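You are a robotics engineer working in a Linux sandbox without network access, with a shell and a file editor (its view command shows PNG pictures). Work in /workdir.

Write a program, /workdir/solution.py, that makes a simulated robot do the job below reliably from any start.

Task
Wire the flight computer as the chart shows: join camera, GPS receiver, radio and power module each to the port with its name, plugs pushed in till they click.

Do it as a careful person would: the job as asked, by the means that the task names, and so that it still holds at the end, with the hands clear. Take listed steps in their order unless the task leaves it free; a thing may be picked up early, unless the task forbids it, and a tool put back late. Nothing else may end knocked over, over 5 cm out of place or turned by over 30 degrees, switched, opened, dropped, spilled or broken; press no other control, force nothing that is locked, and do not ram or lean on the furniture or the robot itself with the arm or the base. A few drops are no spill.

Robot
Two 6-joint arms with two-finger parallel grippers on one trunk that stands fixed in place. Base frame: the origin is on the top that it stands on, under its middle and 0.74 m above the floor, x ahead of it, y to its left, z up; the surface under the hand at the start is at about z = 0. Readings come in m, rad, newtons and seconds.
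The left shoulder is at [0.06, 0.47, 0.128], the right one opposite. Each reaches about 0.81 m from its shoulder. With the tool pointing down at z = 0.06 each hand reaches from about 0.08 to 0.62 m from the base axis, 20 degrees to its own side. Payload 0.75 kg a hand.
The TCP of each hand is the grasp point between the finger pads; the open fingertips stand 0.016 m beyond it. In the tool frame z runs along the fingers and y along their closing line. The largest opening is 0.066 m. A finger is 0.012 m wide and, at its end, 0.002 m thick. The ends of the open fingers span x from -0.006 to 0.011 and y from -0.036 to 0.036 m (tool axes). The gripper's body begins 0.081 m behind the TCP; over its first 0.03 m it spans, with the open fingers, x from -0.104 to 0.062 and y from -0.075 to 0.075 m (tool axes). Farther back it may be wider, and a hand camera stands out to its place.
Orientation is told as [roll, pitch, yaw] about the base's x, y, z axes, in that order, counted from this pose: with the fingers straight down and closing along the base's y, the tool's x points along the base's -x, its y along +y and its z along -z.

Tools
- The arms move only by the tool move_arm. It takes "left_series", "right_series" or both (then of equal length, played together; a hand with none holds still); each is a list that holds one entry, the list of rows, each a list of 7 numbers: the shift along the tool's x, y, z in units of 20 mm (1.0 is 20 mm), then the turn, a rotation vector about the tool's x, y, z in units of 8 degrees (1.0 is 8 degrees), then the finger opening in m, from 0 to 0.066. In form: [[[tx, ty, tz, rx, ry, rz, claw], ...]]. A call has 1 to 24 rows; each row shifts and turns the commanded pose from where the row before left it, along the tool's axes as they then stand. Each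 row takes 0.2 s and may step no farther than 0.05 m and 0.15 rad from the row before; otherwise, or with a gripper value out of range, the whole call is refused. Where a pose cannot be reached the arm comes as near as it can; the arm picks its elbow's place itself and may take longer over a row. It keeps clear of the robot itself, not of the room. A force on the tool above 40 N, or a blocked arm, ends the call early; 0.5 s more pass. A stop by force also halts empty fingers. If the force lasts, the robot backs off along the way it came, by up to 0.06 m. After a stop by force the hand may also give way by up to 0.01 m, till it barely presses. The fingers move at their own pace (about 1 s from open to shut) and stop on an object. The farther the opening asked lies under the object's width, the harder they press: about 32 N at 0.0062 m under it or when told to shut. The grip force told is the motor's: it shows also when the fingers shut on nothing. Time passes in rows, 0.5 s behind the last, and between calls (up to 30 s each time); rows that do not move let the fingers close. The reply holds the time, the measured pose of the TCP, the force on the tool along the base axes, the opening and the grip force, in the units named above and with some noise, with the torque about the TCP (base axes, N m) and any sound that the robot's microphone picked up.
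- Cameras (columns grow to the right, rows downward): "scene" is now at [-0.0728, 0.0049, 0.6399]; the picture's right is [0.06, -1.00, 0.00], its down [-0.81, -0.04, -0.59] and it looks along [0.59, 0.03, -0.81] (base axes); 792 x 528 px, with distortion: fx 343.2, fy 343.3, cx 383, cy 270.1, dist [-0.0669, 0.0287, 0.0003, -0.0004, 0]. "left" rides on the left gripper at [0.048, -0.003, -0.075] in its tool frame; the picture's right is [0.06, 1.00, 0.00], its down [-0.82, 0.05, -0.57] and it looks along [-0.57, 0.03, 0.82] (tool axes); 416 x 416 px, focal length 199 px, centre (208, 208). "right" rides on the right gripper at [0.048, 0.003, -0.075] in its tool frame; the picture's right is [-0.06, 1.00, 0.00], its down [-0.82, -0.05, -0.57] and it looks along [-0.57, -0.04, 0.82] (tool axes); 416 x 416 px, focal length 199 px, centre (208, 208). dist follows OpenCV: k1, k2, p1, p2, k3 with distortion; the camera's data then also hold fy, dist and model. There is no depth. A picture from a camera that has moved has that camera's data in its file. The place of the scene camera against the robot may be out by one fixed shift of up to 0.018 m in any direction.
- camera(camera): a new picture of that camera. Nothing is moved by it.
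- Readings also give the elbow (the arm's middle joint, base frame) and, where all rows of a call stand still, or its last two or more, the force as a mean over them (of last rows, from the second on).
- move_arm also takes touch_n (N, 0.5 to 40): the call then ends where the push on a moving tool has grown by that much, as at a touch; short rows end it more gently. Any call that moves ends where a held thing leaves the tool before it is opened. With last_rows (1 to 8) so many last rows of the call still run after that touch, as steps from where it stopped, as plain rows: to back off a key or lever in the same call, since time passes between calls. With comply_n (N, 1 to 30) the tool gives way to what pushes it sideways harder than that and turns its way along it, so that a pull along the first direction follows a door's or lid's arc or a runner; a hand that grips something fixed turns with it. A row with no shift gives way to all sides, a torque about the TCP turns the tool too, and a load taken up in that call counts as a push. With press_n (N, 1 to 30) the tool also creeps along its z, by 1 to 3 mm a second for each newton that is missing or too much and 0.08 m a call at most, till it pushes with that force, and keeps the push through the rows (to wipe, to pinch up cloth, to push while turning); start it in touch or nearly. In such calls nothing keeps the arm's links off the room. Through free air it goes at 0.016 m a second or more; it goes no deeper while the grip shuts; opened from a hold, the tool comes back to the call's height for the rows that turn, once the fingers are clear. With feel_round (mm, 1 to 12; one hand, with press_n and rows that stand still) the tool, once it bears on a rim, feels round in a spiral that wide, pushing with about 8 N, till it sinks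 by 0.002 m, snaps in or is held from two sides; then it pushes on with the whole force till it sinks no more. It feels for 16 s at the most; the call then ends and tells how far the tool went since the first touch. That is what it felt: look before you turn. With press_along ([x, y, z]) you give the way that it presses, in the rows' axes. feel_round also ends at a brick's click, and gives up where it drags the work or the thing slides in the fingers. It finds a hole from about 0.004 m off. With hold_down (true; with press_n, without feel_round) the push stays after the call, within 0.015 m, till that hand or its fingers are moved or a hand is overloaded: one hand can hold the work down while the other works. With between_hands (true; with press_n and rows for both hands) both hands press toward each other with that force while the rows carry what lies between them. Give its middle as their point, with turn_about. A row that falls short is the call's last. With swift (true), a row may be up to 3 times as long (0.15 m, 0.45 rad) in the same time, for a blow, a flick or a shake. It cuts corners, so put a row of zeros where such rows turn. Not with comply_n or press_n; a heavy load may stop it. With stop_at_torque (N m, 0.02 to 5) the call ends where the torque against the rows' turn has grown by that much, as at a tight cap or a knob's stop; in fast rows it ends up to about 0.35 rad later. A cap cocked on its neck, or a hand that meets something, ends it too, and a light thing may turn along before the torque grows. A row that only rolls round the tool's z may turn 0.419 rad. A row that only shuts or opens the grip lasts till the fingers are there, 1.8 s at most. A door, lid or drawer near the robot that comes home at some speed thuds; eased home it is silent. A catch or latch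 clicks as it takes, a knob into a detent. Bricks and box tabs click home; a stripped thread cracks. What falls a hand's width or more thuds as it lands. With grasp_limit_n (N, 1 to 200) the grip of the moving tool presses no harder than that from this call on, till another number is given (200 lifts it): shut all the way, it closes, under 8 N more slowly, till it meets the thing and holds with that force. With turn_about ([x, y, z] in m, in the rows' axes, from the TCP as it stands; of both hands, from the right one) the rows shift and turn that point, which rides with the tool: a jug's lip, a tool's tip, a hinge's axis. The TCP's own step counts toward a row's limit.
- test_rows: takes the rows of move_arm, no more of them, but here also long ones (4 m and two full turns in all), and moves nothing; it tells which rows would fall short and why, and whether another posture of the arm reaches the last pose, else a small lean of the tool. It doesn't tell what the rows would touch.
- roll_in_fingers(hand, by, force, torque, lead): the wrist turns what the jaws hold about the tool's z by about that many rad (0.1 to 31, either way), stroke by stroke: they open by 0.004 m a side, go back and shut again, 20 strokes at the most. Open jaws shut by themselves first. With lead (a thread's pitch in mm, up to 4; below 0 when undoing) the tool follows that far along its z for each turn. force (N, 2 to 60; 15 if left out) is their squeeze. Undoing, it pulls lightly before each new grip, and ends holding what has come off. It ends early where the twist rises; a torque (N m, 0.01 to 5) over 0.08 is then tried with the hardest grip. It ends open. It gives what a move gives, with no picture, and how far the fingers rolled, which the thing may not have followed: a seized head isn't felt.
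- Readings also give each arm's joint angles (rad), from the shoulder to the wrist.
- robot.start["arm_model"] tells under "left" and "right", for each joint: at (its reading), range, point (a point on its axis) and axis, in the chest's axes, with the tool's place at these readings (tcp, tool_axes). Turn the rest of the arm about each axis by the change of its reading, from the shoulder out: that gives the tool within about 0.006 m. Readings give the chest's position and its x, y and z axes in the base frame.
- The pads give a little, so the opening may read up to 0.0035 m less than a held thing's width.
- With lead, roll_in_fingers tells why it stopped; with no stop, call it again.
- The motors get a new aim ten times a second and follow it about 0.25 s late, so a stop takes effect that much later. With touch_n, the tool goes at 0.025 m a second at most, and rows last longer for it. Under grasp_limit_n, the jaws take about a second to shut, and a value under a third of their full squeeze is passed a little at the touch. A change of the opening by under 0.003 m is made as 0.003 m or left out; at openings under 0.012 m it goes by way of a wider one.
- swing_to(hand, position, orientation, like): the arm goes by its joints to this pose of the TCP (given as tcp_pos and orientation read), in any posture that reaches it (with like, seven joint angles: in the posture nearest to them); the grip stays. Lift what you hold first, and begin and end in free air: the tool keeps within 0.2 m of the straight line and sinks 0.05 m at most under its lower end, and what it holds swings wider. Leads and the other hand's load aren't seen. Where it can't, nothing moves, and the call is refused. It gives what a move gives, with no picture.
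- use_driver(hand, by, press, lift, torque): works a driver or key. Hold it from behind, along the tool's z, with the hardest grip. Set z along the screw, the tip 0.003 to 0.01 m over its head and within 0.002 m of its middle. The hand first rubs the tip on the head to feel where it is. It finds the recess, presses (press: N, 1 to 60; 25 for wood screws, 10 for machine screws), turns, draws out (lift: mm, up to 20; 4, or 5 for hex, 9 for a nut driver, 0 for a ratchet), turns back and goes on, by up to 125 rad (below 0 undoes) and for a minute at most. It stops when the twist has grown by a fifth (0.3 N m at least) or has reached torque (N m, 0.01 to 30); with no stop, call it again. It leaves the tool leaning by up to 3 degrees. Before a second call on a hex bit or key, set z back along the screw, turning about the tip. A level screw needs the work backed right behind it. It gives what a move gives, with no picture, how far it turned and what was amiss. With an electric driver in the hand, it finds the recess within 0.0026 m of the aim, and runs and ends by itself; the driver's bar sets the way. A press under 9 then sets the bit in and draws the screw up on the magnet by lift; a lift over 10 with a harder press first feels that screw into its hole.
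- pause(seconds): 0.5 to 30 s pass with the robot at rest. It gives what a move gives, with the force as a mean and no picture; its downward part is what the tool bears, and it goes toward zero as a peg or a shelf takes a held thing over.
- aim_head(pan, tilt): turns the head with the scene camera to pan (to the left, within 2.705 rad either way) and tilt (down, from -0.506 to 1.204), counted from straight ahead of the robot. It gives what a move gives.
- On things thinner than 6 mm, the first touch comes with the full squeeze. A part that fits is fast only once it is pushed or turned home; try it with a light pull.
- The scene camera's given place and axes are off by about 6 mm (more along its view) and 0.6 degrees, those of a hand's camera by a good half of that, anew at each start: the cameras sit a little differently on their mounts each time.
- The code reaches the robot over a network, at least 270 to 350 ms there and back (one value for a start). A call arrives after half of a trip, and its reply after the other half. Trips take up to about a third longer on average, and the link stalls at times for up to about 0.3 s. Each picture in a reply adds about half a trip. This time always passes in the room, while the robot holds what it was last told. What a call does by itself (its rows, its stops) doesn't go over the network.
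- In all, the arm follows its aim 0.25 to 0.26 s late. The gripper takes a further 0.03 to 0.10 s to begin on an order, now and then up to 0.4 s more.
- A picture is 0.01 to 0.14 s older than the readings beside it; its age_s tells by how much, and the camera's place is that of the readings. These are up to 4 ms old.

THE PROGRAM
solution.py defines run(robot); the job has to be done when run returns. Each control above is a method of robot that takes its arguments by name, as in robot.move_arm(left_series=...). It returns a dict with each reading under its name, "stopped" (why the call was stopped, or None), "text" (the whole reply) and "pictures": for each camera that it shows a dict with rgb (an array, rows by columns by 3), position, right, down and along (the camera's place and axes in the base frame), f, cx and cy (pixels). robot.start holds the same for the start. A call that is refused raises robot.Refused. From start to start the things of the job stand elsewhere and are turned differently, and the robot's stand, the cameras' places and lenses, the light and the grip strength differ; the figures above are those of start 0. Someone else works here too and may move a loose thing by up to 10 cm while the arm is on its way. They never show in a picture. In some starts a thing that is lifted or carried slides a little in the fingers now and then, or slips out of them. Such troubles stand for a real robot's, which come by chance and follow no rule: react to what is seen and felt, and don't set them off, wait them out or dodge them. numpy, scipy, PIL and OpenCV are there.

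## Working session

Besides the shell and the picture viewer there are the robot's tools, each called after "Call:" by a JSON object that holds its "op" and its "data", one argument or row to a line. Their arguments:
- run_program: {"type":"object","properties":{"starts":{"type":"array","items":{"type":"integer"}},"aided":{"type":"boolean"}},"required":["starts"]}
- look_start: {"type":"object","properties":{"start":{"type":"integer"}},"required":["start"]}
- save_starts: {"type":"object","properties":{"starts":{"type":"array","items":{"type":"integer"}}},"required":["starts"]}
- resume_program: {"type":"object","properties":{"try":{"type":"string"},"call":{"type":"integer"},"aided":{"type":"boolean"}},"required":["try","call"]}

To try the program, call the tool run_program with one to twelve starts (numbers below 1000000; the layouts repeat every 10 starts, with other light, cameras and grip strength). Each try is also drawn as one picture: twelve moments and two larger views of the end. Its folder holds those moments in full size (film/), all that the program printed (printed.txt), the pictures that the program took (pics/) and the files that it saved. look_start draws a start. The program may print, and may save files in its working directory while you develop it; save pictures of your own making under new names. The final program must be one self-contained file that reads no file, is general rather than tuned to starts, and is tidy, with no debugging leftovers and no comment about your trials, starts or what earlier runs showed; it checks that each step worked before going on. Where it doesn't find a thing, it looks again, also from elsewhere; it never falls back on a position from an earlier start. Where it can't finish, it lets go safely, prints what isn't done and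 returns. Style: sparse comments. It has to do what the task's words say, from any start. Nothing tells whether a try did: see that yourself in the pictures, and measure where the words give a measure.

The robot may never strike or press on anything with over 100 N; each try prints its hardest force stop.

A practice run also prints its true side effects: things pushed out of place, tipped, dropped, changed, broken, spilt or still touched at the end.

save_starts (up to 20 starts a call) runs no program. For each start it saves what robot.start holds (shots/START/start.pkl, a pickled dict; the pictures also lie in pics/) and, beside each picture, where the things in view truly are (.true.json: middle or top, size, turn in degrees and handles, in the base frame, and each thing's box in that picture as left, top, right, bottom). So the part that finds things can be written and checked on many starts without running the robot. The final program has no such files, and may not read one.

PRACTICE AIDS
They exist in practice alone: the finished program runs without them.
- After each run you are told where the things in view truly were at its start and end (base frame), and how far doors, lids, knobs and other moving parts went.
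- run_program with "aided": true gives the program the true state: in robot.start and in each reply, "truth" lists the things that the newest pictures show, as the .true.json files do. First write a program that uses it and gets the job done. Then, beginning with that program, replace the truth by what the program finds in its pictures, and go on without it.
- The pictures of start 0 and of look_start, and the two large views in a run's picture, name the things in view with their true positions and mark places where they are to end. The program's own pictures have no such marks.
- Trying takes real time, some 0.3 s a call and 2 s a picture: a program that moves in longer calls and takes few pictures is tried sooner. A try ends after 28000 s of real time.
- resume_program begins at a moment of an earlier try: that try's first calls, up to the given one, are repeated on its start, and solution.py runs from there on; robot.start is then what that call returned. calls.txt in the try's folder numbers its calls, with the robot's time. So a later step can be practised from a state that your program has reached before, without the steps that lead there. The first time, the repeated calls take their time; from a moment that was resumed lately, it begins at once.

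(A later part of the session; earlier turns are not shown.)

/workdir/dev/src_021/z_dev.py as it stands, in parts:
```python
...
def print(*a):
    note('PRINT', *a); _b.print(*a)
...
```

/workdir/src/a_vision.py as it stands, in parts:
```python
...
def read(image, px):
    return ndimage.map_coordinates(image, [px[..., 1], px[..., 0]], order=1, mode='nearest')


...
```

```bash
cd /workdir && cat src/c_job.py src/z_dev.py
```

```text
PORTS = [port for link in LINKS for port in link]
PARTNER = {a: b for link in LINKS for a, b in (link, link[::-1])}
# Corners of the gripper's body and of its camera, in tool axes.
HULL = np.array([*product((-.104, -.02, .062), (-.075, 0, .075), (-.081, -.11)),
                 *product((.04, .075), (-.025, .025), (-.06, -.1))])
Curve = namedtuple('Curve', 'strain turning line')
Step = namedtuple('Step', 'cost plug port hand spin tilt direct sure plan')


def cord_curve(a, b, turning):
    """The least bent cord between two plugs that turns about so far in all: its strain, its turning and its points."""
    s = (np.arange(60) + .5) / 60
    waves = np.sin(np.pi * np.outer(s, (1, 2, 3)))
    turning += wrap(b.yaw - a.yaw - np.pi - turning)

    def yaws(shape):
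        return a.yaw + np.pi + turning * s + waves @ shape

    def line(shape):
        return tail_of(a)[:2] + np.cumsum([np.cos(yaws(shape)), np.sin(yaws(shape))], 1).T * CORD / len(s)

    fit = least_squares(lambda shape: np.r_[100 * (line(shape)[-1] - tail_of(b)[:2]), np.diff(yaws(shape))],
                        np.zeros(3), method='lm')
    return Curve(fit.cost, turning, line(fit.x))


def resting_curve(a, b):
    return min((cord_curve(a, b, turning) for turning in (np.pi, -np.pi)), key=lambda curve: curve.strain)


def clearance(line, plug):
    spine = plug.place[:2] + np.outer((-.01, .005, .02), heading(plug.yaw)[:2])
    return np.linalg.norm(line[:, None] - spine, axis=2).min()


class Order:
    """Rates the orders of work, chiefly by the plugs that would lie under a cord when their turn comes.

    Ends 2n and 2n + 1 belong to one lead; each is a loose plug, a port with a plug in it, or unknown.
    A state tells for each end which port it is in."""

    def __init__(self, ends, seated):
        self.ends, self.seated = ends, seated
        self.now = tuple(end if isinstance(end, Port) else None for end in ends)
        self.unmatched = {port.colour for i, port in enumerate(self.now) if port and not ends[i ^ 1]}
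        self.curve, self.cover, self.fit, self.rest = map(cache, (self.curve, self.cover, self.fit, self.rest))

    def sure(self, i):
        return bool(self.ends[i ^ 1]) or self.ends[i].colour not in self.unmatched

    def curve(self, first, ports):
        plugs = [self.seated(port) if port else end for port, end in zip(ports, self.ends[first:])]
        now = self.now[first:first + 2]
        return resting_curve(*plugs) if ports == now else cord_curve(*plugs, self.curve(first, now).turning)

    def cover(self, i, first, ports):
        if not any(ports) or not all(self.ends[first:first + 2]):
            return 0
        line = self.curve(first, ports).line
        if i // 2 == first // 2:
            return ramp(clearance(line[22:] if i == first else line[:-22], self.ends[i]), .035, .01)
        return .6 * ramp(clearance(line, self.ends[i]), .035, .018)

    def fit(self, i, port):
        """The cost of beginning a lead at a port: long ways, a twist, or dragging its other end."""
        plug, mate = self.ends[i], self.ends[i ^ 1]
        near, far = self.seated(port), self.seated(PARTNER[port])
        if not mate:
            return 2 + np.linalg.norm(plug.place - near.place)
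        straight, crossed = (np.sum(np.square([plug.place - a.place, mate.place - b.place]))
                             for a, b in ((near, far), (far, near)))
        drag = max(np.linalg.norm(tail_of(mate) - tail_of(near)) - .24, 0)
        return 2 * straight + 1.5 * (straight > crossed) + 4 * drag

    def moves(self, state):
        for i, plug in enumerate(self.ends):
            if not plug or state[i]:
                continue
            covered = sum(self.cover(i, k, state[k:k + 2]) for k in range(0, len(state), 2))
            if state[i ^ 1]:
                costs = {PARTNER[state[i ^ 1]]: 0}
            else:
                costs = {port: self.fit(i, port) for port in PORTS if port.colour == plug.colour
                         and port not in state and (PARTNER[port] not in state or not self.sure(i))}
            for port, cost in costs.items():
                yield covered + cost, i, port, (*state[:i], port, *state[i + 1:])

    def rest(self, state):
        return min((cost + self.rest(after) for cost, _, _, after in self.moves(state)), default=0)


class Job:
    def __init__(self, robot):
        self.robot = robot
        self.hands = [Hand(robot, 'left'), Hand(robot, 'right')]
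        self.plugged, self.setbacks = set(), []
        self.row = self.row_axes = None
        self.shift = np.zeros(3)

    def scene(self, pan=0, tilt=1.05):
        self.robot.aim_head(pan=pan, tilt=tilt)
        pic = Picture(self.robot.camera(camera='scene')['pictures']['scene'])
        pic.place += self.shift
        return pic

    def site(self, port):
        return self.row + self.row_axes @ (0, port.offset, PORT_HEIGHT)

    def seated(self, port):
        yaw = np.arctan2(self.row_axes[1, 0], self.row_axes[0, 0])
        return Plug(port.colour, self.site(port) - heading(yaw) * BODY / 2, yaw, 1)

    def cord(self, link):
        return resting_curve(*map(self.seated, link)).line

    def prepare(self):
        for hand in sorted(self.hands, key=lambda h: -h.outward * h.place[1]):
            hand.go(np.array([.22, hand.outward * .33, .22]), hand_axes(0, 0))
            hand.calibrate()
            hand.park()
        for pan, tilt in (0, 1.05), (0, .85), (.35, .95), (-.35, .95):
            found = find_row(self.scene(pan, tilt))
            if found:
                self.row, self.row_axes = found[0], turn(Z * found[1])
                break
        else:
            raise Trouble('the flight computer was not found')
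        # The hands' view of the computer tells how far the head camera's is off.
        shifts = []
        for hand, port in zip(self.hands, (LINKS[1][1], LINKS[2][1])):
            if self.can_plug(hand, port, TILT):
                if attempt(hand.locate, port, self.site(port), self.row_axes):
                    shifts.append(level(hand.sites[port][0] - self.site(port), 0))
                hand.park()
        if shifts:
            self.shift = np.mean(shifts, 0)
            self.row = self.row + self.shift
        note('row', self.row * 1000, self.shift * 1000)

    def further_views(self):
        for pan in .4, -.4:
            yield self.scene(pan, 1.15)
        for hand in self.hands:
            hand.go(np.array([self.row[0] - .15, hand.outward * .18, .2]), hand_axes(0, -.3))
            pic = hand.look()
            hand.park()
            yield pic

    def loose_plugs(self, pic, plan, least):
        allowed = plan.free.copy()
        empty = [pic.drop(self.site(port) - self.row_axes[:, 0] * .022, plan.z) for port in self.plugged]
        empty += [step.plug.place for step in self.setbacks if len(self.setbacks_at(step.plug)) > 3]
        for place in empty:
            allowed &= np.hypot(plan.x - place[0], plan.y - place[1]) > .022
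        return {colour: plan.plugs(colour, allowed, least=least)[:sum(
            port.colour == colour and port not in self.plugged for port in PORTS)] for colour in PLUGS}

    def finished(self):
        return [link for link in LINKS if self.plugged.issuperset(link)]

    def leads(self, pic, plan, colour, plugs):
        """Pairs the ends of one colour, loose or plugged in, by following the cords."""
        links = [link for link in LINKS if link[0].colour == colour and link not in self.finished()]
        begun = [port for link in links for port in link if port in self.plugged]
        ends = [*plugs, *begun]
        pairs = [(0, 1)] if len(links) == 1 and len(ends) == 2 else []
        if len(links) > 1 and len(ends) > 1:
            tails = [(pic.drop(tail_of(plug), plan.z), plug.yaw) for plug in [*plugs, *map(self.seated, begun)]]
            ridge = np.maximum(ramp(plan.maps[colour], .1, .7), .5 * ~plan.free)
            cost = np.array([trace_cord(plan, ridge, tail, tails) for tail in tails])
            cost = np.pad(np.minimum(cost, cost.T), (0, 4 - len(ends)), constant_values=12)
            note('trace', cost[np.triu_indices(4, 1)])
            ways = [((0, 1), (2, 3)), ((0, 2), (1, 3)), ((0, 3), (1, 2))]
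            ranked = sorted((sum(min(cost[pair], 25) for pair in way), way) for way in ways
                            if not any(len(plugs) <= a and b < len(ends) for a, b in way))
            if ranked[0][0] + 5 < ranked[1][0]:
                pairs = [(a, b) for a, b in ranked[0][1] if b < len(ends)]
        lone = [(end, None) for i, end in enumerate(ends) if not any(i in pair for pair in pairs)]
        return [(ends[a], ends[b]) for a, b in pairs] + lone

    def clear(self, place, axes):
        """Whether the gripper's body keeps off the devices, the mast and the mat at a pose."""
        points = place + HULL @ axes.T
        beyond = (points - self.row) @ self.row_axes[:, 0]
        floor = np.select([beyond > .012, beyond > -.012], [.122, .07], .025)
        return (points[:, 2] > floor).all() and (np.hypot(*points[:, :2].T) > .055).all()

    def can_pick(self, hand, place, yaw, tilt):
        axes = hand_axes(yaw, tilt)
        return self.clear(level(place, .018), axes) and all(hand.room(level(place, z), axes) > .04 for z in (.015, TRAVEL))

    def can_plug(self, hand, port, tilt):
        axes = self.row_axes @ hand_axes(0, tilt)
        return all(hand.room(self.site(port) + self.row_axes @ (x, 0, z), axes) > .04 for x, z in ((0, .012), (-.075, .055)))

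    def cords_over(self, plug, margin):
        """The finished links whose cord may be caught between the fingers along with a plug."""
        return [link for link in self.finished() if clearance(self.cord(link), plug) < margin]

    def setbacks_at(self, plug):
        return [step for step in self.setbacks if np.linalg.norm(step.plug.place - plug.place) < .02]

    def choose(self, pic, least):
        """The best next step that a picture shows."""
        plan = Plan(pic, (-.12, -.62), (self.row[0] + .08, .62), .007, .0015)
        before_row = (np.dstack([plan.x, plan.y]) - self.row[:2]) @ self.row_axes[:2, 0] < -.008
        plan.free = before_row & (plan.x > -.05) & (abs(plan.y) < .52) & ~plan.bulk()
        loose = self.loose_plugs(pic, plan, least)
        note('loose', {c: [round(float(p.score), 2) for p in v] for c, v in loose.items()})
        leads = self.finished() + [lead for colour in loose for lead in self.leads(pic, plan, colour, loose[colour])]
        order, steps = Order([end for lead in leads for end in lead], self.seated), []
        for cost, i, port, after in order.moves(order.now):
            plug = order.ends[i]
            tries = self.setbacks_at(plug)
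            cost += order.rest(after) + plan.crowding(plug) + .2 * len(tries)
            free = order.sure(i) and (len(tries) > 1 or not self.cords_over(plug, .012))
            for hand, spin, tilt in product(self.hands, (0, np.pi), (TILT, .2, 0, -.25)):
                if self.can_pick(hand, plug.place, plug.yaw + spin, tilt):
                    direct = free and spin == 0 and tilt > .1 and self.can_plug(hand, port, tilt)
                    lever = abs(hand.pivots[1, 1] - (self.site(port) if direct else plug.place)[1])
                    repeats = sum((s.hand, s.spin, s.tilt) == (hand, spin, tilt) for s in tries)
                    repeats += direct * .5 * sum((s.hand, s.port) == (hand, port) for s in self.setbacks)
                    effort = .3 * (lever + repeats + TILT - tilt) + .4 * (not direct) + .1 * spin
                    steps.append(Step(cost + effort, plug, port, hand, spin, tilt, direct, order.sure(i), plan))
        note('costs', 'x:%.2f' % min([s.cost for s in steps] + [99]))
        steps.sort(key=lambda step: (not step.sure, step.cost))
        if steps and steps[0].direct and PARTNER[steps[0].port] in self.plugged:
            # A plug that the finished cord would come to lie on is moved aside first.
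            line = self.cord((steps[0].port, PARTNER[steps[0].port]))
            for step in steps:
                if step.plug is not steps[0].plug and clearance(line, step.plug) < .018 and len(self.setbacks_at(step.plug)) < 2:
                    return step._replace(direct=False)
        return steps[0] if steps else None

    def next_step(self, pic):
        first = self.choose(pic, .7) or self.choose(pic, .55)
        if first and first.sure:
            return first
        for other in self.further_views():
            step = self.choose(other, .55)
            if step and step.sure:
                return step
        return first or self.choose(pic, .4)

    def resting_place(self, step):
        """A bare spot within the cords' reach to lay the plug on, best where a hand can take it straight to the port."""
        plan, port, hand = step.plan, step.port, step.hand
        spots = np.array(list(product(np.arange(.12, self.row[0] - .055, .015), np.arange(-.4, .4, .015), [0])))

        def distance(place):
            return np.linalg.norm(spots[:, :2] - place[:2], axis=1)

        cost = 2 * plan.at(cv2.blur(np.float32(~(plan.mat & plan.free)), (47, 35)), spots)
        cost += .5 * distance(self.site(port)) + distance(hand.place)
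        for link in LINKS:
            if port not in link:
                nearest = np.min([distance(point) for point in self.cord(link)], 0)
                cost += ramp(nearest, .055, .025) * (1 if self.plugged.intersection(link) else .3)
        for link in self.cords_over(step.plug, .025):
            cost += 30 * np.maximum(sum(distance(tail_of(self.seated(end))) for end in link) - CORD + .09, 0)
        if PARTNER[port] in self.plugged:
            cost += 30 * np.maximum(distance(tail_of(self.seated(PARTNER[port]))) - .27, 0)
        takers = [h for h in self.hands if self.can_plug(h, port, TILT)]
        options = list(product(spots[np.argsort(cost)[:(cost < cost.min() + 1.2).sum()]], (0, .5, -.5)))
        for spot, yaw in options:
            if self.can_pick(hand, spot, yaw + step.spin, step.tilt) and any(
                    all(self.can_pick(h, spot + Y * side, yaw, TILT) for side in (-.025, .025)) for h in takers):
                return spot, yaw
        for spot, yaw in options:
            if self.can_pick(hand, spot, yaw + step.spin, step.tilt):
                return spot, yaw
        return step.plug.place, step.plug.yaw

    def connect(self, step):
        hand, port = step.hand, step.port
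        note('connect', step.plug.colour, step.plug.place * 1000, np.degrees(step.plug.yaw), port[:2], hand.side, step.spin, step.tilt, step.direct)
        if step.direct and port not in hand.sites:
            hand.locate(port, self.site(port), self.row_axes)
        hand.pick(step.plug, step.spin, step.tilt)
        if step.direct:
            hand.insert(port)

    def withdraw(self, step):
        """Lets go of a plug that is home, lays down one that is not, and takes the hand away."""
        hand = step.hand
        if hand.clicked():
            self.plugged.add(step.port)
        else:
            self.setbacks.append(step)
            for _ in range(2):
                if hand.holds():
                    note('lay', self.resting_place(step)[0] * 1000)
                    attempt(hand.put_down, self.row_axes[:, 0], *self.resting_place(step))
        hand.let_go()
        if not any(attempt(hand.park) for _ in range(3)):
            raise Trouble(f'the {hand.side} arm cannot be drawn back')

    def emptied(self, ports, bare, before, now):
        """Those of the ports that look more like when they were bare than like before."""
        def patch(pic, port):
            half_width, half_height = PLUGS[port.colour][:2]
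            top = list(product(np.linspace(-BODY, 0, 17), np.linspace(-half_width, half_width, 9), [half_height]))
            px = pic.project(self.site(port) + top @ self.row_axes.T)
            return np.array([read(channel, px) for channel in np.moveaxis(pic.rgb, 2, 0)])

        def change(pic, port):
            return abs(patch(pic, port) - patch(now, port)).mean()

        note('changes', [(p[:2], round(change(bare, p)), round(change(before, p))) for p in ports])
        return {port for port in ports if change(bare, port) < change(before, port)}

    def work(self):
        self.prepare()
        bare = pic = self.scene()
        for _ in range(30):
            step = len(self.plugged) < len(PORTS) and self.next_step(pic)
            if not step:
                return
            earlier, step.hand.heard = set(self.plugged), ''
            attempt(self.connect, step)
            self.withdraw(step)
            before, pic = pic, self.scene()
            if 'pop' in step.hand.heard:
                self.plugged -= self.emptied(earlier, bare, before, pic)


def attempt(action, *args):
    try:
        action(*args)
    except Trouble as trouble:
        print(trouble)
        return False
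    return True


def run(robot):
    job = Job(robot)
    attempt(job.work)
    for port in PORTS:
        if port not in job.plugged:
            print(f'Not done: the {port.name} port of the {port.device}.')


import builtins as _b, pickle as _pk, traceback as _tb, time as _time
_f = open('trace.txt', 'w'); _S = dict(n=0, last={}, side='left', log=[], pic=None)
np.set_printoptions(precision=1, suppress=True, linewidth=250)
def _fmt(a):
    if isinstance(a, (float, np.floating)): return '%.3g' % a
    if isinstance(a, np.ndarray): return '[' + ' '.join('%.1f' % v for v in a.ravel()) + ']'
    return str(a)
def note(*a):
    _b.print(_S['n'], *map(_fmt, a), file=_f); _f.flush(); _S['log'].append(('note', _S['n'], [x if isinstance(x, (str, float, int, np.ndarray, np.floating)) else str(x) for x in a]))
def print(*a):
    note('PRINT', *a); _b.print(*a)
def LAST():
    r = _S['last']; h = _S['side']
    return _fmt(np.array(r.get(h + '_mean force', r[h + '_wrist_force']))) + ' w%.1f' % (r[h + '_width'] * 1000)
class _Proxy:
    def __init__(s, r): s.r = r; s.start = r.start; s.Refused = r.Refused
    def __getattr__(s, name):
        def call(**k):
            _S['n'] += 1
            r = getattr(s.r, name)(**k)
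            if name == 'move_arm':
                _S['last'] = r; _S['side'] = 'left' if 'left_series' in k else 'right'
                ex = [l for l in r['text'].split('\n') if l and not l.startswith(('left', 'right', 'chest', 'head', 'time', 'stops so far'))]
                if ex: note('TEXT', ex)
            _S['log'].append((name, _S['n'], k, {a: b for a, b in r.items() if a != 'pictures'}))
            return r
        return call
_look = Hand.look
def _look2(self):
    pic = _look(self)
    _S['log'].append(('look', _S['n'], dict(side=self.side, mount=self.mount, place=pic.place, axes=pic.axes, tool=pic.tool, width=self.width, colour=self.colour, held=self.held, sites={tuple(k): v for k, v in self.sites.items()}, table=self.table)))
    return pic
Hand.look = _look2
_run = run
def run(robot):
    t = _time.process_time()
    try: _run(_Proxy(robot))
    except Exception:
        note('CRASH', _tb.format_exc()); raise
    finally:
        note('END', _S['last'].get('time_s'), 'cpu', _time.process_time() - t); _pk.dump(_S['log'], open('log.pkl', 'wb'))
```

```bash
cd /workdir && cat dev/sum.py dev/tops.py dev/show.py dev/planv.py dev/det.py; ls runs | tail -15; ls runs/022_start19 | head -20
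```

```text
import sys,re,glob
for d in sorted(glob.glob('/workdir/runs/%s_start*'%sys.argv[1])):
    print('==',d.split('/')[-1])
    line=''
    for l in open(d+'/trace.txt'):
        w=l.split()
        if len(w)<2: continue
        k=w[1]
        if k=='costs': c=w[2].split(':')[-1] if len(w)>2 else ''
        if k=='connect':
            if line: print(line)
            m=re.match(r"(\d+) connect (\w+) \[(\S+) (\S+) \S+\] (\S+) \('(\w+).*', '(\w+)'\) (\w+) (\S+) (\S+) (\w+)",l)
            g=m.groups();line='%s %s(%.0f,%.0f,%s)>%s.%s %s%s%s%s c%s'%(g[0],g[1][:3],float(g[2]),float(g[3]),g[4],g[5][:4],g[6][:3],g[7][0],'' if g[8]=='0' else ' spin','' if g[9]=='0.35' else ' t'+g[9],'' if g[10]=='True' else ' RELAY',c)
        elif k=='lay': line+=' LAY'+l.split('lay')[1].strip()
        elif k=='changes': line+=' '+l.strip()
        elif k=='trim': line+=' tr%.1f'%float(w[4].strip(']'))
        elif k=='push': line=re.sub(r' P\d+$','',line) if w[2]!='5' else line; line+=' P'+w[2]
        elif k=='TEXT':
            if 'snap' in l: line+=' SNAP@'+w[0]
            if 'pop' in l: line+=' POP@'+w[0]
            if 'thud' in l: line+=' THUD@'+w[0]
            if 'stopped in' in l: line+=' STOP@%s(%s)'%(w[0],l.split('hand):')[-1][:28])
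        elif k=='PRINT': line+=' !%s %s'%(w[0],' '.join(w[2:])[:60])
        elif k in('CRASH','END'): line+='\n'+l.strip()
    print(re.sub(r' P\d+ (SNAP@\d+)( P\d+)',r'\2 \1',line) if 0 else line)
import sys; sys.path[:0]=['/workdir/dev','/workdir/src']
from show import *
from util import ortho
ims=[];res=float(sys.argv[3]) if len(sys.argv)>3 else .002
for spec in sys.argv[2].split(','):
    r,_,ns=spec.partition(':');d=glob.glob('/workdir/runs/'+r)[0];S=scenes(d);keys=list(S)
    sel=keys[1:] if not ns else [keys[-1] if n=='e' else min(keys,key=lambda k:abs(k-int(n))) for n in ns.split('+')]
    for n in sel:
        im=ortho(load(S[n]),.007,0.0,.48,-.45,.45,res);cv2.putText(im,'%s %d'%(r.split('start')[-1],n),(5,im.shape[0]-8),0,.55,(255,255,0),2);ims.append(im)
save('a.png',grid(ims,int(sys.argv[1])))
import sys; sys.path[:0]=['/workdir/dev','/workdir/src']
from util import load,save,grid,glob,pickle
from a_vision import *
def looks(d):
    L=pickle.load(open(d+'/log.pkl','rb'));out={}
    fs=sorted([f for f in glob.glob(d+'/pics/*.png') if 'scene' not in f.split('/')[-1] and not f.split('/')[-1].startswith('000_')],key=lambda f:int(f.split('/')[-1].split('_')[0]))
    ls=[e for e in L if e[0]=='look']
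    assert len(fs)>=len(ls),(len(fs),len(ls))
    for e,f in zip(ls,fs[len(fs)-len(ls):]):
        out[e[1]]=e[2];e[2]['file']=f;assert e[2]['side'] in f
    return L,out
def scenes(d):
    L=pickle.load(open(d+'/log.pkl','rb'))
    fs=sorted([f for f in glob.glob(d+'/pics/*scene.png') if not f.split('/')[-1].startswith('000_')],key=lambda f:int(f.split('/')[-1].split('_')[0]))
    ns=[e[1] for e in L if e[0]=='camera' and e[2]['camera']=='scene']
    return dict(zip(ns,fs[len(fs)-len(ns):]))
def getpic(d,n,m):
    pic=Picture(load(m['file']));pic.place,pic.axes,pic.tool=m['place'],m['axes'],m['tool']
    pic.hidden=pic.cover(finger_shapes(pic,m['width']),2);return pic
if __name__=='__main__':
    d=sys.argv[1];L,M=looks(d);ims=[];x,y,w,h,k=map(float,(sys.argv[4] if len(sys.argv)>4 else '148,120,120,170,3').split(','))
    over=len(sys.argv)<6
    for n in map(int,sys.argv[3].split(',')):
        n=min(M,key=lambda a:abs(a-n));m=M[n];pic=getpic(d,n,m)
        im=cv2.warpAffine(np.uint8(pic.rgb),np.float32([[-k,0,k*(415-x)],[0,-k,k*(415-y)]]),(int(w*k),int(h*k)),flags=cv2.INTER_CUBIC)
        f=lambda p:np.int32(np.round((415-np.array(p)-(x,y))*k*8))
        if m['held'] is not None and over:
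            P,R=pic.tool[0]+pic.tool[1]@m['held'][0],pic.tool[1]@m['held'][1]
            for s in plug_shapes(pic,m['colour'],P,R)[:3]: cv2.polylines(im,[f(s)],True,(255,255,0),1,cv2.LINE_AA,3)
            for p,(Q,S) in m['sites'].items():
                a,b=FACES[p[1]][4:];cv2.polylines(im,[f(pic.project(Face.points(Q,S,np.array([-a,a,a,-a]),np.array([-b,-b,b,b]))))],True,(0,255,0),1,cv2.LINE_AA,3)
        cv2.putText(im,str(n),(5,15),0,.5,(255,0,255),1);ims.append(im)
    save('a.png',grid(ims,int(sys.argv[2])))
import sys; sys.path[:0]=['/workdir/dev','/workdir']
import os,time; os.chdir('/tmp')
from util import *
import solution as S
class R: pass
ims=[]
for d in sorted(glob.glob('/workdir/runs/013_start*')):
    fs=sorted(glob.glob(d+'/pics/*scene.png'));raw=load(fs[1]);pic=S.Picture(raw)
    j=S.Job.__new__(S.Job);j.plugged=set();j.setbacks=[];f=S.find_row(pic);j.row,j.row_axes=f[0],S.turn(S.Z*f[1])
    plan=S.Plan(pic,(-.12,-.62),(j.row[0]+.08,.62),.007,.0015)
    plan.free=((np.dstack([plan.x,plan.y])-j.row[:2])@j.row_axes[:2,0]<-.008)&(plan.x>-.05)&(abs(plan.y)<.52)&~plan.bulk()
    lo=j.loose_plugs(pic,plan,.7);leads=[l for c in lo for l in j.leads(pic,plan,c,lo[c])]
    t=time.time();o=S.Order([e for l in leads for e in l],j.seated);st=o.now;out=[]
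    while True:
        m=[(c+o.rest(a),c,i,p,a) for c,i,p,a in o.moves(st)]
        if not m: break
        _,c,i,p,a=min(m,key=lambda x:x[0]);cov=sum(o.cover(i,k,st[k:k+2]) for k in range(0,8,2))
        out.append('%s%.0f>%s.%s %.2f/%.2f'%(o.ends[i].colour[0],o.ends[i].place[1]*1000,p.device[:3],p.name[:3],c,cov));st=a
    print(d[-1],'%.1fs'%(time.time()-t),'%.2f'%o.rest(o.now),' | '.join(out))
import sys,re; sys.path[:0]=['/workdir/dev','/workdir']
import os,time; os.chdir('/tmp')
from show import scenes
from util import *
import solution as S
from multiprocessing import Pool
def one(d):
    L=pickle.load(open(d+'/log.pkl','rb'));Sc=scenes(d);out=[];true=[];false=[]
    row=[e[2] for e in L if e[0]=='note' and e[2][0]=='row'][0];f=S.find_row(S.Picture(load(Sc[min(Sc)])))
    j=S.Job.__new__(S.Job);j.setbacks=[];j.row,j.row_axes=row[1]/1000,S.turn(S.Z*f[1]);j.plugged=set();port=None;prev=None
    for e in L:
        if e[0]=='note':
            a=e[2]
            if a[0]=='connect': port=[p for p in S.PORTS if str(p[:2])==a[4]][0]
            if a[0]=='TEXT' and 'snap' in a[1]: j.plugged.add(port)
            if a[0]=='changes':
                for dv,nm,x,y in re.findall(r"\(\('([^']+)', '(\w+)'\), (\d+), (\d+)\)",a[1]):
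                    if int(x)<int(y): j.plugged-={p for p in S.PORTS if p[:2]==(dv,nm)}
        if e[0]=='aim_head': pan=e[2]['pan']
        if e[0]=='note' and a[0]=='loose' and e[1] in Sc and pan==0 and e[1]!=prev:
            prev=e[1];pic=S.Picture(load(Sc[e[1]]));pic.place+=row[2]/1000
            plan=S.Plan(pic,(-.12,-.62),(j.row[0]+.08,.62),.007,.0015)
            plan.free=((np.dstack([plan.x,plan.y])-j.row[:2])@j.row_axes[:2,0]<-.008)&(plan.x>-.05)&(abs(plan.y)<.52)&~plan.bulk()
            allowed=plan.free.copy()
            for p in j.plugged:
                q=pic.drop(j.site(p)-j.row_axes[:,0]*.022,plan.z);allowed&=np.hypot(plan.x-q[0],plan.y-q[1])>.022
            for c in S.PLUGS:
                n=sum(p.colour==c and p not in j.plugged for p in S.PORTS);ps=plan.plugs(c,allowed,.35)
                fm=lambda p:'%s(%.0f,%.0f,%.0f)%.2f'%(c[0],*p.place[:2]*1000,np.degrees(p.yaw),p.score)
                for p in ps[:n]:
                    true.append(p.score)
                    if p.score<.72 or abs(p.yaw)>1.5: out.append('%d T %s'%(e[1],fm(p)))
                for p in ps[n:]:
                    false.append(p.score)
                    if p.score>.62: out.append('%d F %s'%(e[1],fm(p)))
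    return d[-11:],out,true,false
with Pool(2) as P: R=P.map(one,sorted(sum([glob.glob('/workdir/runs/%s_start*'%r) for r in sys.argv[1].split(',')],[])))
for d,out,_,_ in R:
    if out: print(d,' | '.join(out[:14]))
print(np.percentile(sum([r[2] for r in R],[]),[1,5,50]),np.percentile(sum([r[3] for r in R],[]),[50,95,99]))
021_start5
021_start6
021_start7
021_start8
021_start9
022_start10
022_start11
022_start12
022_start13
022_start14
022_start15
022_start16
022_start17
022_start18
022_start19
calls.txt
film
film.png
log.pkl
pics
printed.txt
solution.py
trace.txt
```

View /workdir/start0/pics/000_scene.png

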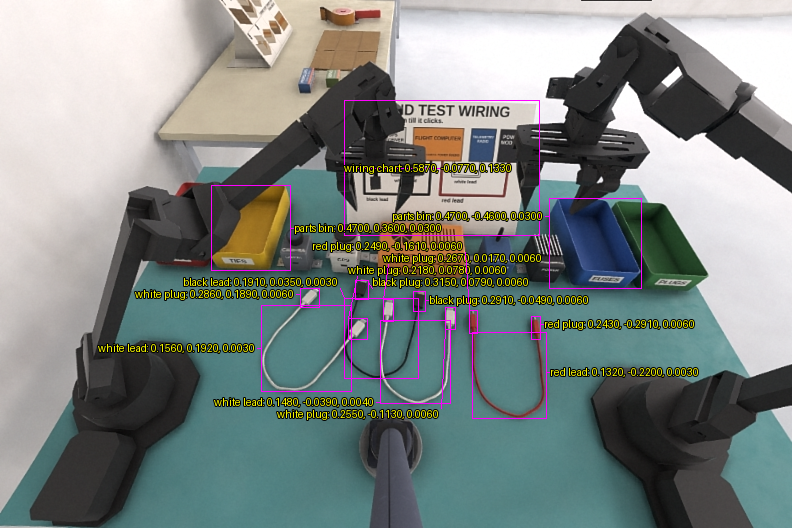

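```bash
cd /workdir && python3 - <<'E'
import glob,re,numpy as np
rows=[]
for d in sorted(glob.glob('runs/02[12]_start*')):
    L=open(d+'/trace.txt').read().split('\n')
    for i,l in enumerate(L):
        w=l.replace('[',' ').replace(']',' ').split()
        if len(w)>2 and w[1]=='sight':
            a=L[i+1].replace('[',' ').replace(']',' ').split()
            rows.append((d[-11:],int(w[0]),float(w[2]),*map(float,w[3:6]),*map(float,a[2:5])))
A=np.array([r[2:] for r in rows])
for lo,hi in ((-99,-25),(-25,-8),(-8,-2.5),(-2.5,.6),(.6,5),(5,99)):
    m=(A[:,4]>lo)&(A[:,4]<=hi);print(lo,hi,m.sum(),np.percentile(A[m,0],[0,1,5,50]).round(2),np.percentile(np.hypot(A[m,2],A[m,3]),[50,90,99]).round(1))
for r in rows:
    if r[2]<.75: print(r)
E
grep -h locate runs/02[12]_start*/trace.txt | awk '{print $(NF-7),$(NF-6)}' | sort -k2 -n | head -8; sed -n 1,60p runs/022_start19/trace.txt | cut -c1-150 | head -5; python3 dev/sum.py 022 | tail -28 | cut -c1-260
```

```text
-99 -25 151 [0.8  0.82 0.86 0.92] [1.8 3.3 5. ]
-25 -8 147 [0.1  0.12 0.2  0.9 ] [1.8 3.1 3.9]
-8 -2.5 216 [0.1  0.11 0.14 0.89] [0.6 1.1 2.5]
-2.5 0.6 119 [0.06 0.09 0.14 0.88] [0.7 1.5 3. ]
0.6 5 153 [0.07 0.08 0.11 0.88] [0.5 1.2 2.4]
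5 99 120 [0.25 0.73 0.79 0.89] [0.4 0.8 1.3]
('/021_start4', 526, 0.318, -1.1, -1.5, -0.8, -12.9, -0.6, -0.3)
('/021_start8', 515, 0.697, 0.6, 0.3, 2.5, 4.2, -4.0, -0.9)
('/021_start8', 521, 0.727, 0.3, 0.5, -0.2, 12.6, -4.1, -0.6)
('022_start13', 295, 0.376, 2.3, -0.6, 0.3, -10.4, 0.4, -5.8)
('022_start13', 305, 0.368, 0.0, -0.8, 1.5, -0.5, -0.1, -6.5)
('022_start13', 310, 0.416, -1.4, -0.6, 1.4, -4.8, 0.4, -0.8)
('022_start13', 314, 0.401, -1.2, -0.8, 1.3, -0.3, -0.3, -1.0)
('022_start13', 319, 0.418, -1.3, -0.7, 1.5, -4.6, -0.1, -0.5)
('022_start13', 323, 0.395, -2.7, -1.1, 2.1, -0.2, 1.0, -0.7)
('022_start15', 169, 0.396, -3.0, -0.3, -1.6, -11.4, 0.5, -4.8)
('022_start15', 179, 0.449, -5.6, 1.6, -0.6, -1.2, -2.3, -5.7)
('022_start15', 184, 0.498, -4.8, 1.5, 0.1, -4.0, 0.7, 0.0)
('022_start15', 189, 0.718, 0.4, 0.8, 3.0, 0.0, -2.7, -2.1)
('022_start15', 194, 0.745, 1.1, 0.1, 0.6, -5.6, -0.3, -0.8)
('022_start15', 199, 0.485, 2.9, 0.1, -1.0, -0.8, -0.3, -0.7)
('022_start15', 207, 0.425, -1.3, 0.2, -2.4, -10.9, 0.2, -5.4)
('022_start15', 219, 0.595, -0.8, 0.4, 3.3, -1.3, -2.3, -5.7)
('022_start15', 225, 0.732, 0.2, -0.2, 2.7, -4.6, 0.0, -3.3)
('022_start15', 232, 0.631, 0.9, 0.2, 0.1, 0.1, -0.4, 0.9)
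('022_start15', 246, 0.496, -0.4, -0.4, 0.9, -1.7, -4.1, 0.8)
('022_start16', 157, 0.302, -0.3, 2.8, 2.8, -12.8, 0.3, -6.2)
('022_start16', 164, 0.257, -0.9, -0.9, 1.9, -3.8, -1.5, -6.6)
('022_start16', 170, 0.131, -0.2, -0.8, -1.8, -4.0, 0.0, -0.2)
('022_start16', 178, 0.115, 0.3, 1.7, 0.5, 1.0, 1.1, -0.0)
('022_start16', 186, 0.131, -0.2, -0.5, -1.7, -3.8, -0.2, 0.3)
('022_start16', 192, 0.117, -0.0, 1.7, 0.4, 0.8, 0.5, -1.2)
('022_start16', 202, 0.158, 0.4, 2.6, 1.8, -11.8, -0.2, -5.6)
('022_start16', 211, 0.143, 0.2, -0.3, -0.7, -0.6, -0.6, -5.9)
('022_start16', 216, 0.23, 0.6, 0.4, 0.6, -4.5, -0.1, -0.8)
('022_start16', 220, 0.118, -0.3, 0.2, 0.5, 1.1, 1.7, -1.2)
('022_start16', 227, 0.166, 0.9, 0.4, 0.4, -4.2, 0.7, -0.5)
('022_start16', 231, 0.097, -0.0, 0.5, 0.2, 1.2, -2.6, 1.5)
('022_start16', 299, 0.123, 0.5, -0.3, 1.1, -11.0, 0.5, -6.2)
('022_start16', 307, 0.198, -0.9, -1.6, 1.9, -3.4, -1.5, -5.6)
('022_start16', 312, 0.183, 0.9, 0.4, 0.8, -3.9, 0.1, -0.7)
('022_start16', 321, 0.079, 0.3, 0.6, 0.4, 1.0, 0.2, 0.9)
('022_start16', 328, 0.142, 0.1, -1.5, -1.4, -4.3, 0.5, -0.5)
('022_start16', 337, 0.0706, 0.3, 0.3, 0.5, 1.1, 2.5, -0.6)
('022_start16', 348, 0.138, 0.5, 2.3, 1.5, -11.0, -1.3, -6.1)
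('022_start16', 358, 0.129, 0.6, -0.3, -0.3, 0.1, -0.7, -6.2)
('022_start16', 365, 0.129, 0.0, -1.7, -1.7, -3.5, 0.0, 0.8)
('022_start16', 371, 0.0625, 0.1, 0.3, 0.5, 0.5, -0.5, 0.4)
('022_start16', 375, 0.1, 0.8, -0.1, 0.8, -4.0, 0.0, -0.4)
('022_start16', 383, 0.0867, -0.1, 0.4, 0.7, 0.4, -1.6, 0.4)
('022_start16', 391, 0.102, 1.1, 2.0, 1.1, -11.4, 1.0, -6.9)
('022_start16', 401, 0.108, 0.4, 0.2, 0.2, 0.4, -1.9, -5.2)
('022_start16', 410, 0.16, -0.1, 2.3, 0.7, -4.6, 1.8, -1.9)
('022_start16', 418, 0.113, -0.2, -1.6, -1.6, 1.0, 0.4, 1.0)
('022_start16', 428, 0.138, 0.2, -1.8, -1.3, -4.4, -0.0, -0.5)
('022_start16', 437, 0.0901, 0.2, 0.6, 0.6, 1.0, -1.3, 1.1)
('022_start16', 507, 0.195, 2.2, -1.2, -0.0, -11.3, 0.1, -7.2)
('022_start16', 517, 0.199, -0.2, -0.3, -1.2, -1.9, -1.3, -5.7)
('022_start16', 524, 0.536, 1.5, 0.5, 1.0, -3.2, 0.1, -0.3)
('022_start16', 533, 0.2, -0.4, -0.6, -0.9, 0.7, 1.0, -0.5)
('022_start16', 541, 0.519, 1.3, 0.5, 0.3, -3.7, -0.0, -0.0)
('022_start16', 548, 0.172, -0.2, 1.1, -1.0, 0.8, -0.1, 1.2)
('022_start16', 579, 0.372, 0.3, -0.6, -0.9, -4.2, 0.5, -0.3)
('022_start16', 585, 0.229, 0.7, -0.7, -1.8, 2.9, 2.3, -2.4)
('022_start16', 590, 0.249, 1.1, -1.4, -3.4, 8.8, 2.8, -3.0)
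('022_start16', 623, 0.109, 1.0, 2.8, 1.5, -10.5, 0.2, -6.9)
('022_start16', 630, 0.271, -1.6, 0.1, 2.9, -3.7, -1.4, -5.9)
('022_start16', 636, 0.126, 0.1, -0.9, -1.3, -4.3, 0.2, -0.7)
('022_start16', 641, 0.134, -0.1, -0.9, -1.8, 1.0, 1.0, 0.7)
('022_start16', 648, 0.122, 0.1, -1.4, -1.5, -4.7, 0.3, -0.4)
('022_start16', 656, 0.11, -0.1, 0.8, 0.8, 1.1, -1.8, 0.3)
('022_start16', 919, 0.128, 0.8, 0.8, 0.3, -11.5, 0.2, -6.8)
('022_start16', 928, 0.114, 0.4, 1.1, -0.5, -3.2, 0.8, -5.8)
('022_start16', 934, 0.104, -0.1, -0.6, -1.8, -3.4, 0.5, -0.2)
('022_start16', 938, 0.197, 0.4, -0.3, 1.3, 1.3, -0.6, -2.1)
('022_start16', 947, 0.107, 0.5, 1.2, 0.4, -3.1, 0.4, 0.2)
('022_start16', 956, 0.15, 0.6, -0.4, 1.1, 1.2, -1.1, 1.7)
('022_start16', 967, 0.21, 0.4, 4.0, 2.5, -10.8, 0.4, -6.3)
('022_start16', 982, 0.0708, 0.4, -0.1, 0.2, 0.9, -1.2, -5.8)
('022_start16', 988, 0.0977, 1.1, 0.2, 1.0, -2.4, 0.4, -0.0)
('022_start16', 991, 0.0924, -0.2, -1.5, -1.4, 1.1, -2.5, 2.8)
('022_start16', 998, 0.179, 0.2, -0.1, 1.1, -4.0, 0.6, -0.7)
('022_start16', 1002, 0.0929, -0.2, -1.5, -1.4, 0.7, -2.8, 2.0)
('022_start17', 103, 0.178, 0.7, -0.0, 1.0, -11.6, -0.2, -5.7)
('022_start17', 111, 0.134, 0.7, 1.2, 0.9, -5.3, 0.3, -5.9)
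('022_start17', 120, 0.139, 0.4, 1.1, -0.1, -4.5, -1.0, -1.2)
('022_start17', 125, 0.178, 0.6, 1.6, -0.2, -0.9, 1.4, -0.2)
('022_start17', 130, 0.145, 0.2, 1.0, -0.2, -5.0, -0.3, -0.6)
('022_start17', 137, 0.14, 0.2, 1.1, 0.2, -0.6, -1.0, -2.1)
0.849 0.715
0.858 0.742
0.86 0.748
0.866 0.754
0.849 0.762
0.831 0.787
0.813 0.788
0.799 0.796
3 mount left 0.985 [2.3 -3.4 -2.5]
7 mount right 0.961 [-7.2 0.1 2.6]
12 locate left ('computer', 'GPS') 0.882 0.903 [5.6 6.5 0.8] [3.0 -1.3 -2.0]
15 locate right ('computer', 'RADIO') 0.811 0.961 [1.4 9.4 1.5] [-0.3 -1.8 0.9]
16 row [366.3 52.2 0.0] [3.5 7.9 0.0]
198 whi(286,-143,0)>radi.RAD r c0.35 tr4.2 P11 SNAP@255 P14
262 red(260,-311,0)>powe.POW r c0.42 tr2.0 P14 SNAP@320 P17
327 red(249,-178,-6)>comp.POW r c0.24 tr2.0 P8 SNAP@386 P11
393 whi(198,98,-42)>comp.GPS l c0.41 tr1.7 P11 SNAP@450 P14
467 bla(327,30,-150)>came.CAM l spin RELAY c1.57 !469 the black plug is not where it was
482 bla(327,26,162)>came.CAM r spin RELAY c1.76 !484 the black plug is not where it was
497 bla(327,26,162)>came.CAM l spin RELAY c2.24 !499 the black plug is not where it was
512 bla(207,-112,102)>came.CAM r RELAY c1.89 !514 the black plug is not where it was
527 bla(327,30,-156)>came.CAM r spin RELAY c2.47 !529 the black plug is not where it was
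542 bla(297,222,-12)>came.CAM l RELAY c1.43 LAY[300.0 290.0 0.0] POP@562 580 changes [(('GPS receiver', 'GPS'), 2, 38), (('computer', 'POWER'), 17, 3), (('power module', 'POWER'), 22, 3), (('computer', 'GPS'), 53, 3), (('computer', 'RADIO'), 55, 4), (('compute
580 whi(339,288,12)>GPS.GPS l c0.28 STOP@583( the force on the tool passe) !583 the left arm was stopped: stopped in row 4 (left hand): the 
587 whi(339,288,12)>GPS.GPS l c0.92 STOP@590( the force on the tool passe) !590 the left arm was stopped: stopped in row 4 (left hand): the 
593 whi(338,286,6)>GPS.GPS l c1.57 STOP@596( the force on the tool passe) !596 the left arm was stopped: stopped in row 4 (left hand): the 
599 whi(340,289,12)>GPS.GPS l c2.24 STOP@602( the force on the tool passe) !602 the left arm was stopped: stopped in row 4 (left hand): the 
605 whi(224,127,174)>GPS.GPS l t0 RELAY c0.70 !607 the white plug is not where it was
610 bla(291,290,-180)>came.CAM l t0 RELAY c0.77 !633 the left hand felt nothing where it should
637 bla(285,294,30)>came.CAM l c1.22 tr0.3 P11 SNAP@695 P14
712 whi(261,-10,6)>GPS.GPS r RELAY c1.94 !719 the white plug is not where it was
733 whi(272,121,-180)>GPS.GPS l t0 RELAY c2.13 !735 the white plug is not where it was
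748 whi(272,121,-180)>GPS.GPS l t-0.25 RELAY c2.41 !751 the white plug is not where it was
765 whi(261,-10,6)>GPS.GPS l RELAY c2.14 !767 the white plug is not where it was
780 whi(272,121,-180)>GPS.GPS l spin RELAY c2.75 !782 the white plug is not where it was
795 whi(261,-10,6)>GPS.GPS r t0.2 RELAY c2.37 !801 the white plug is not where it was
815 whi(272,121,-180)>GPS.GPS l spin t0.2 RELAY c2.99 !817 the white plug is not where it was
830 whi(261,-10,6)>GPS.GPS r t0 RELAY c2.64 !837 the white plug is not where it was
851 whi(183,144,-60)>GPS.GPS l t0 RELAY c0.61 !853 the white plug is not where it was
866 whi(183,144,-60)>GPS.GPS l t-0.25 RELAY c0.88 !868 the white plug is not where it was !871 Not done: the GPS port of the GPS receiver.
871 END 1.29e+03 cpu 119
```

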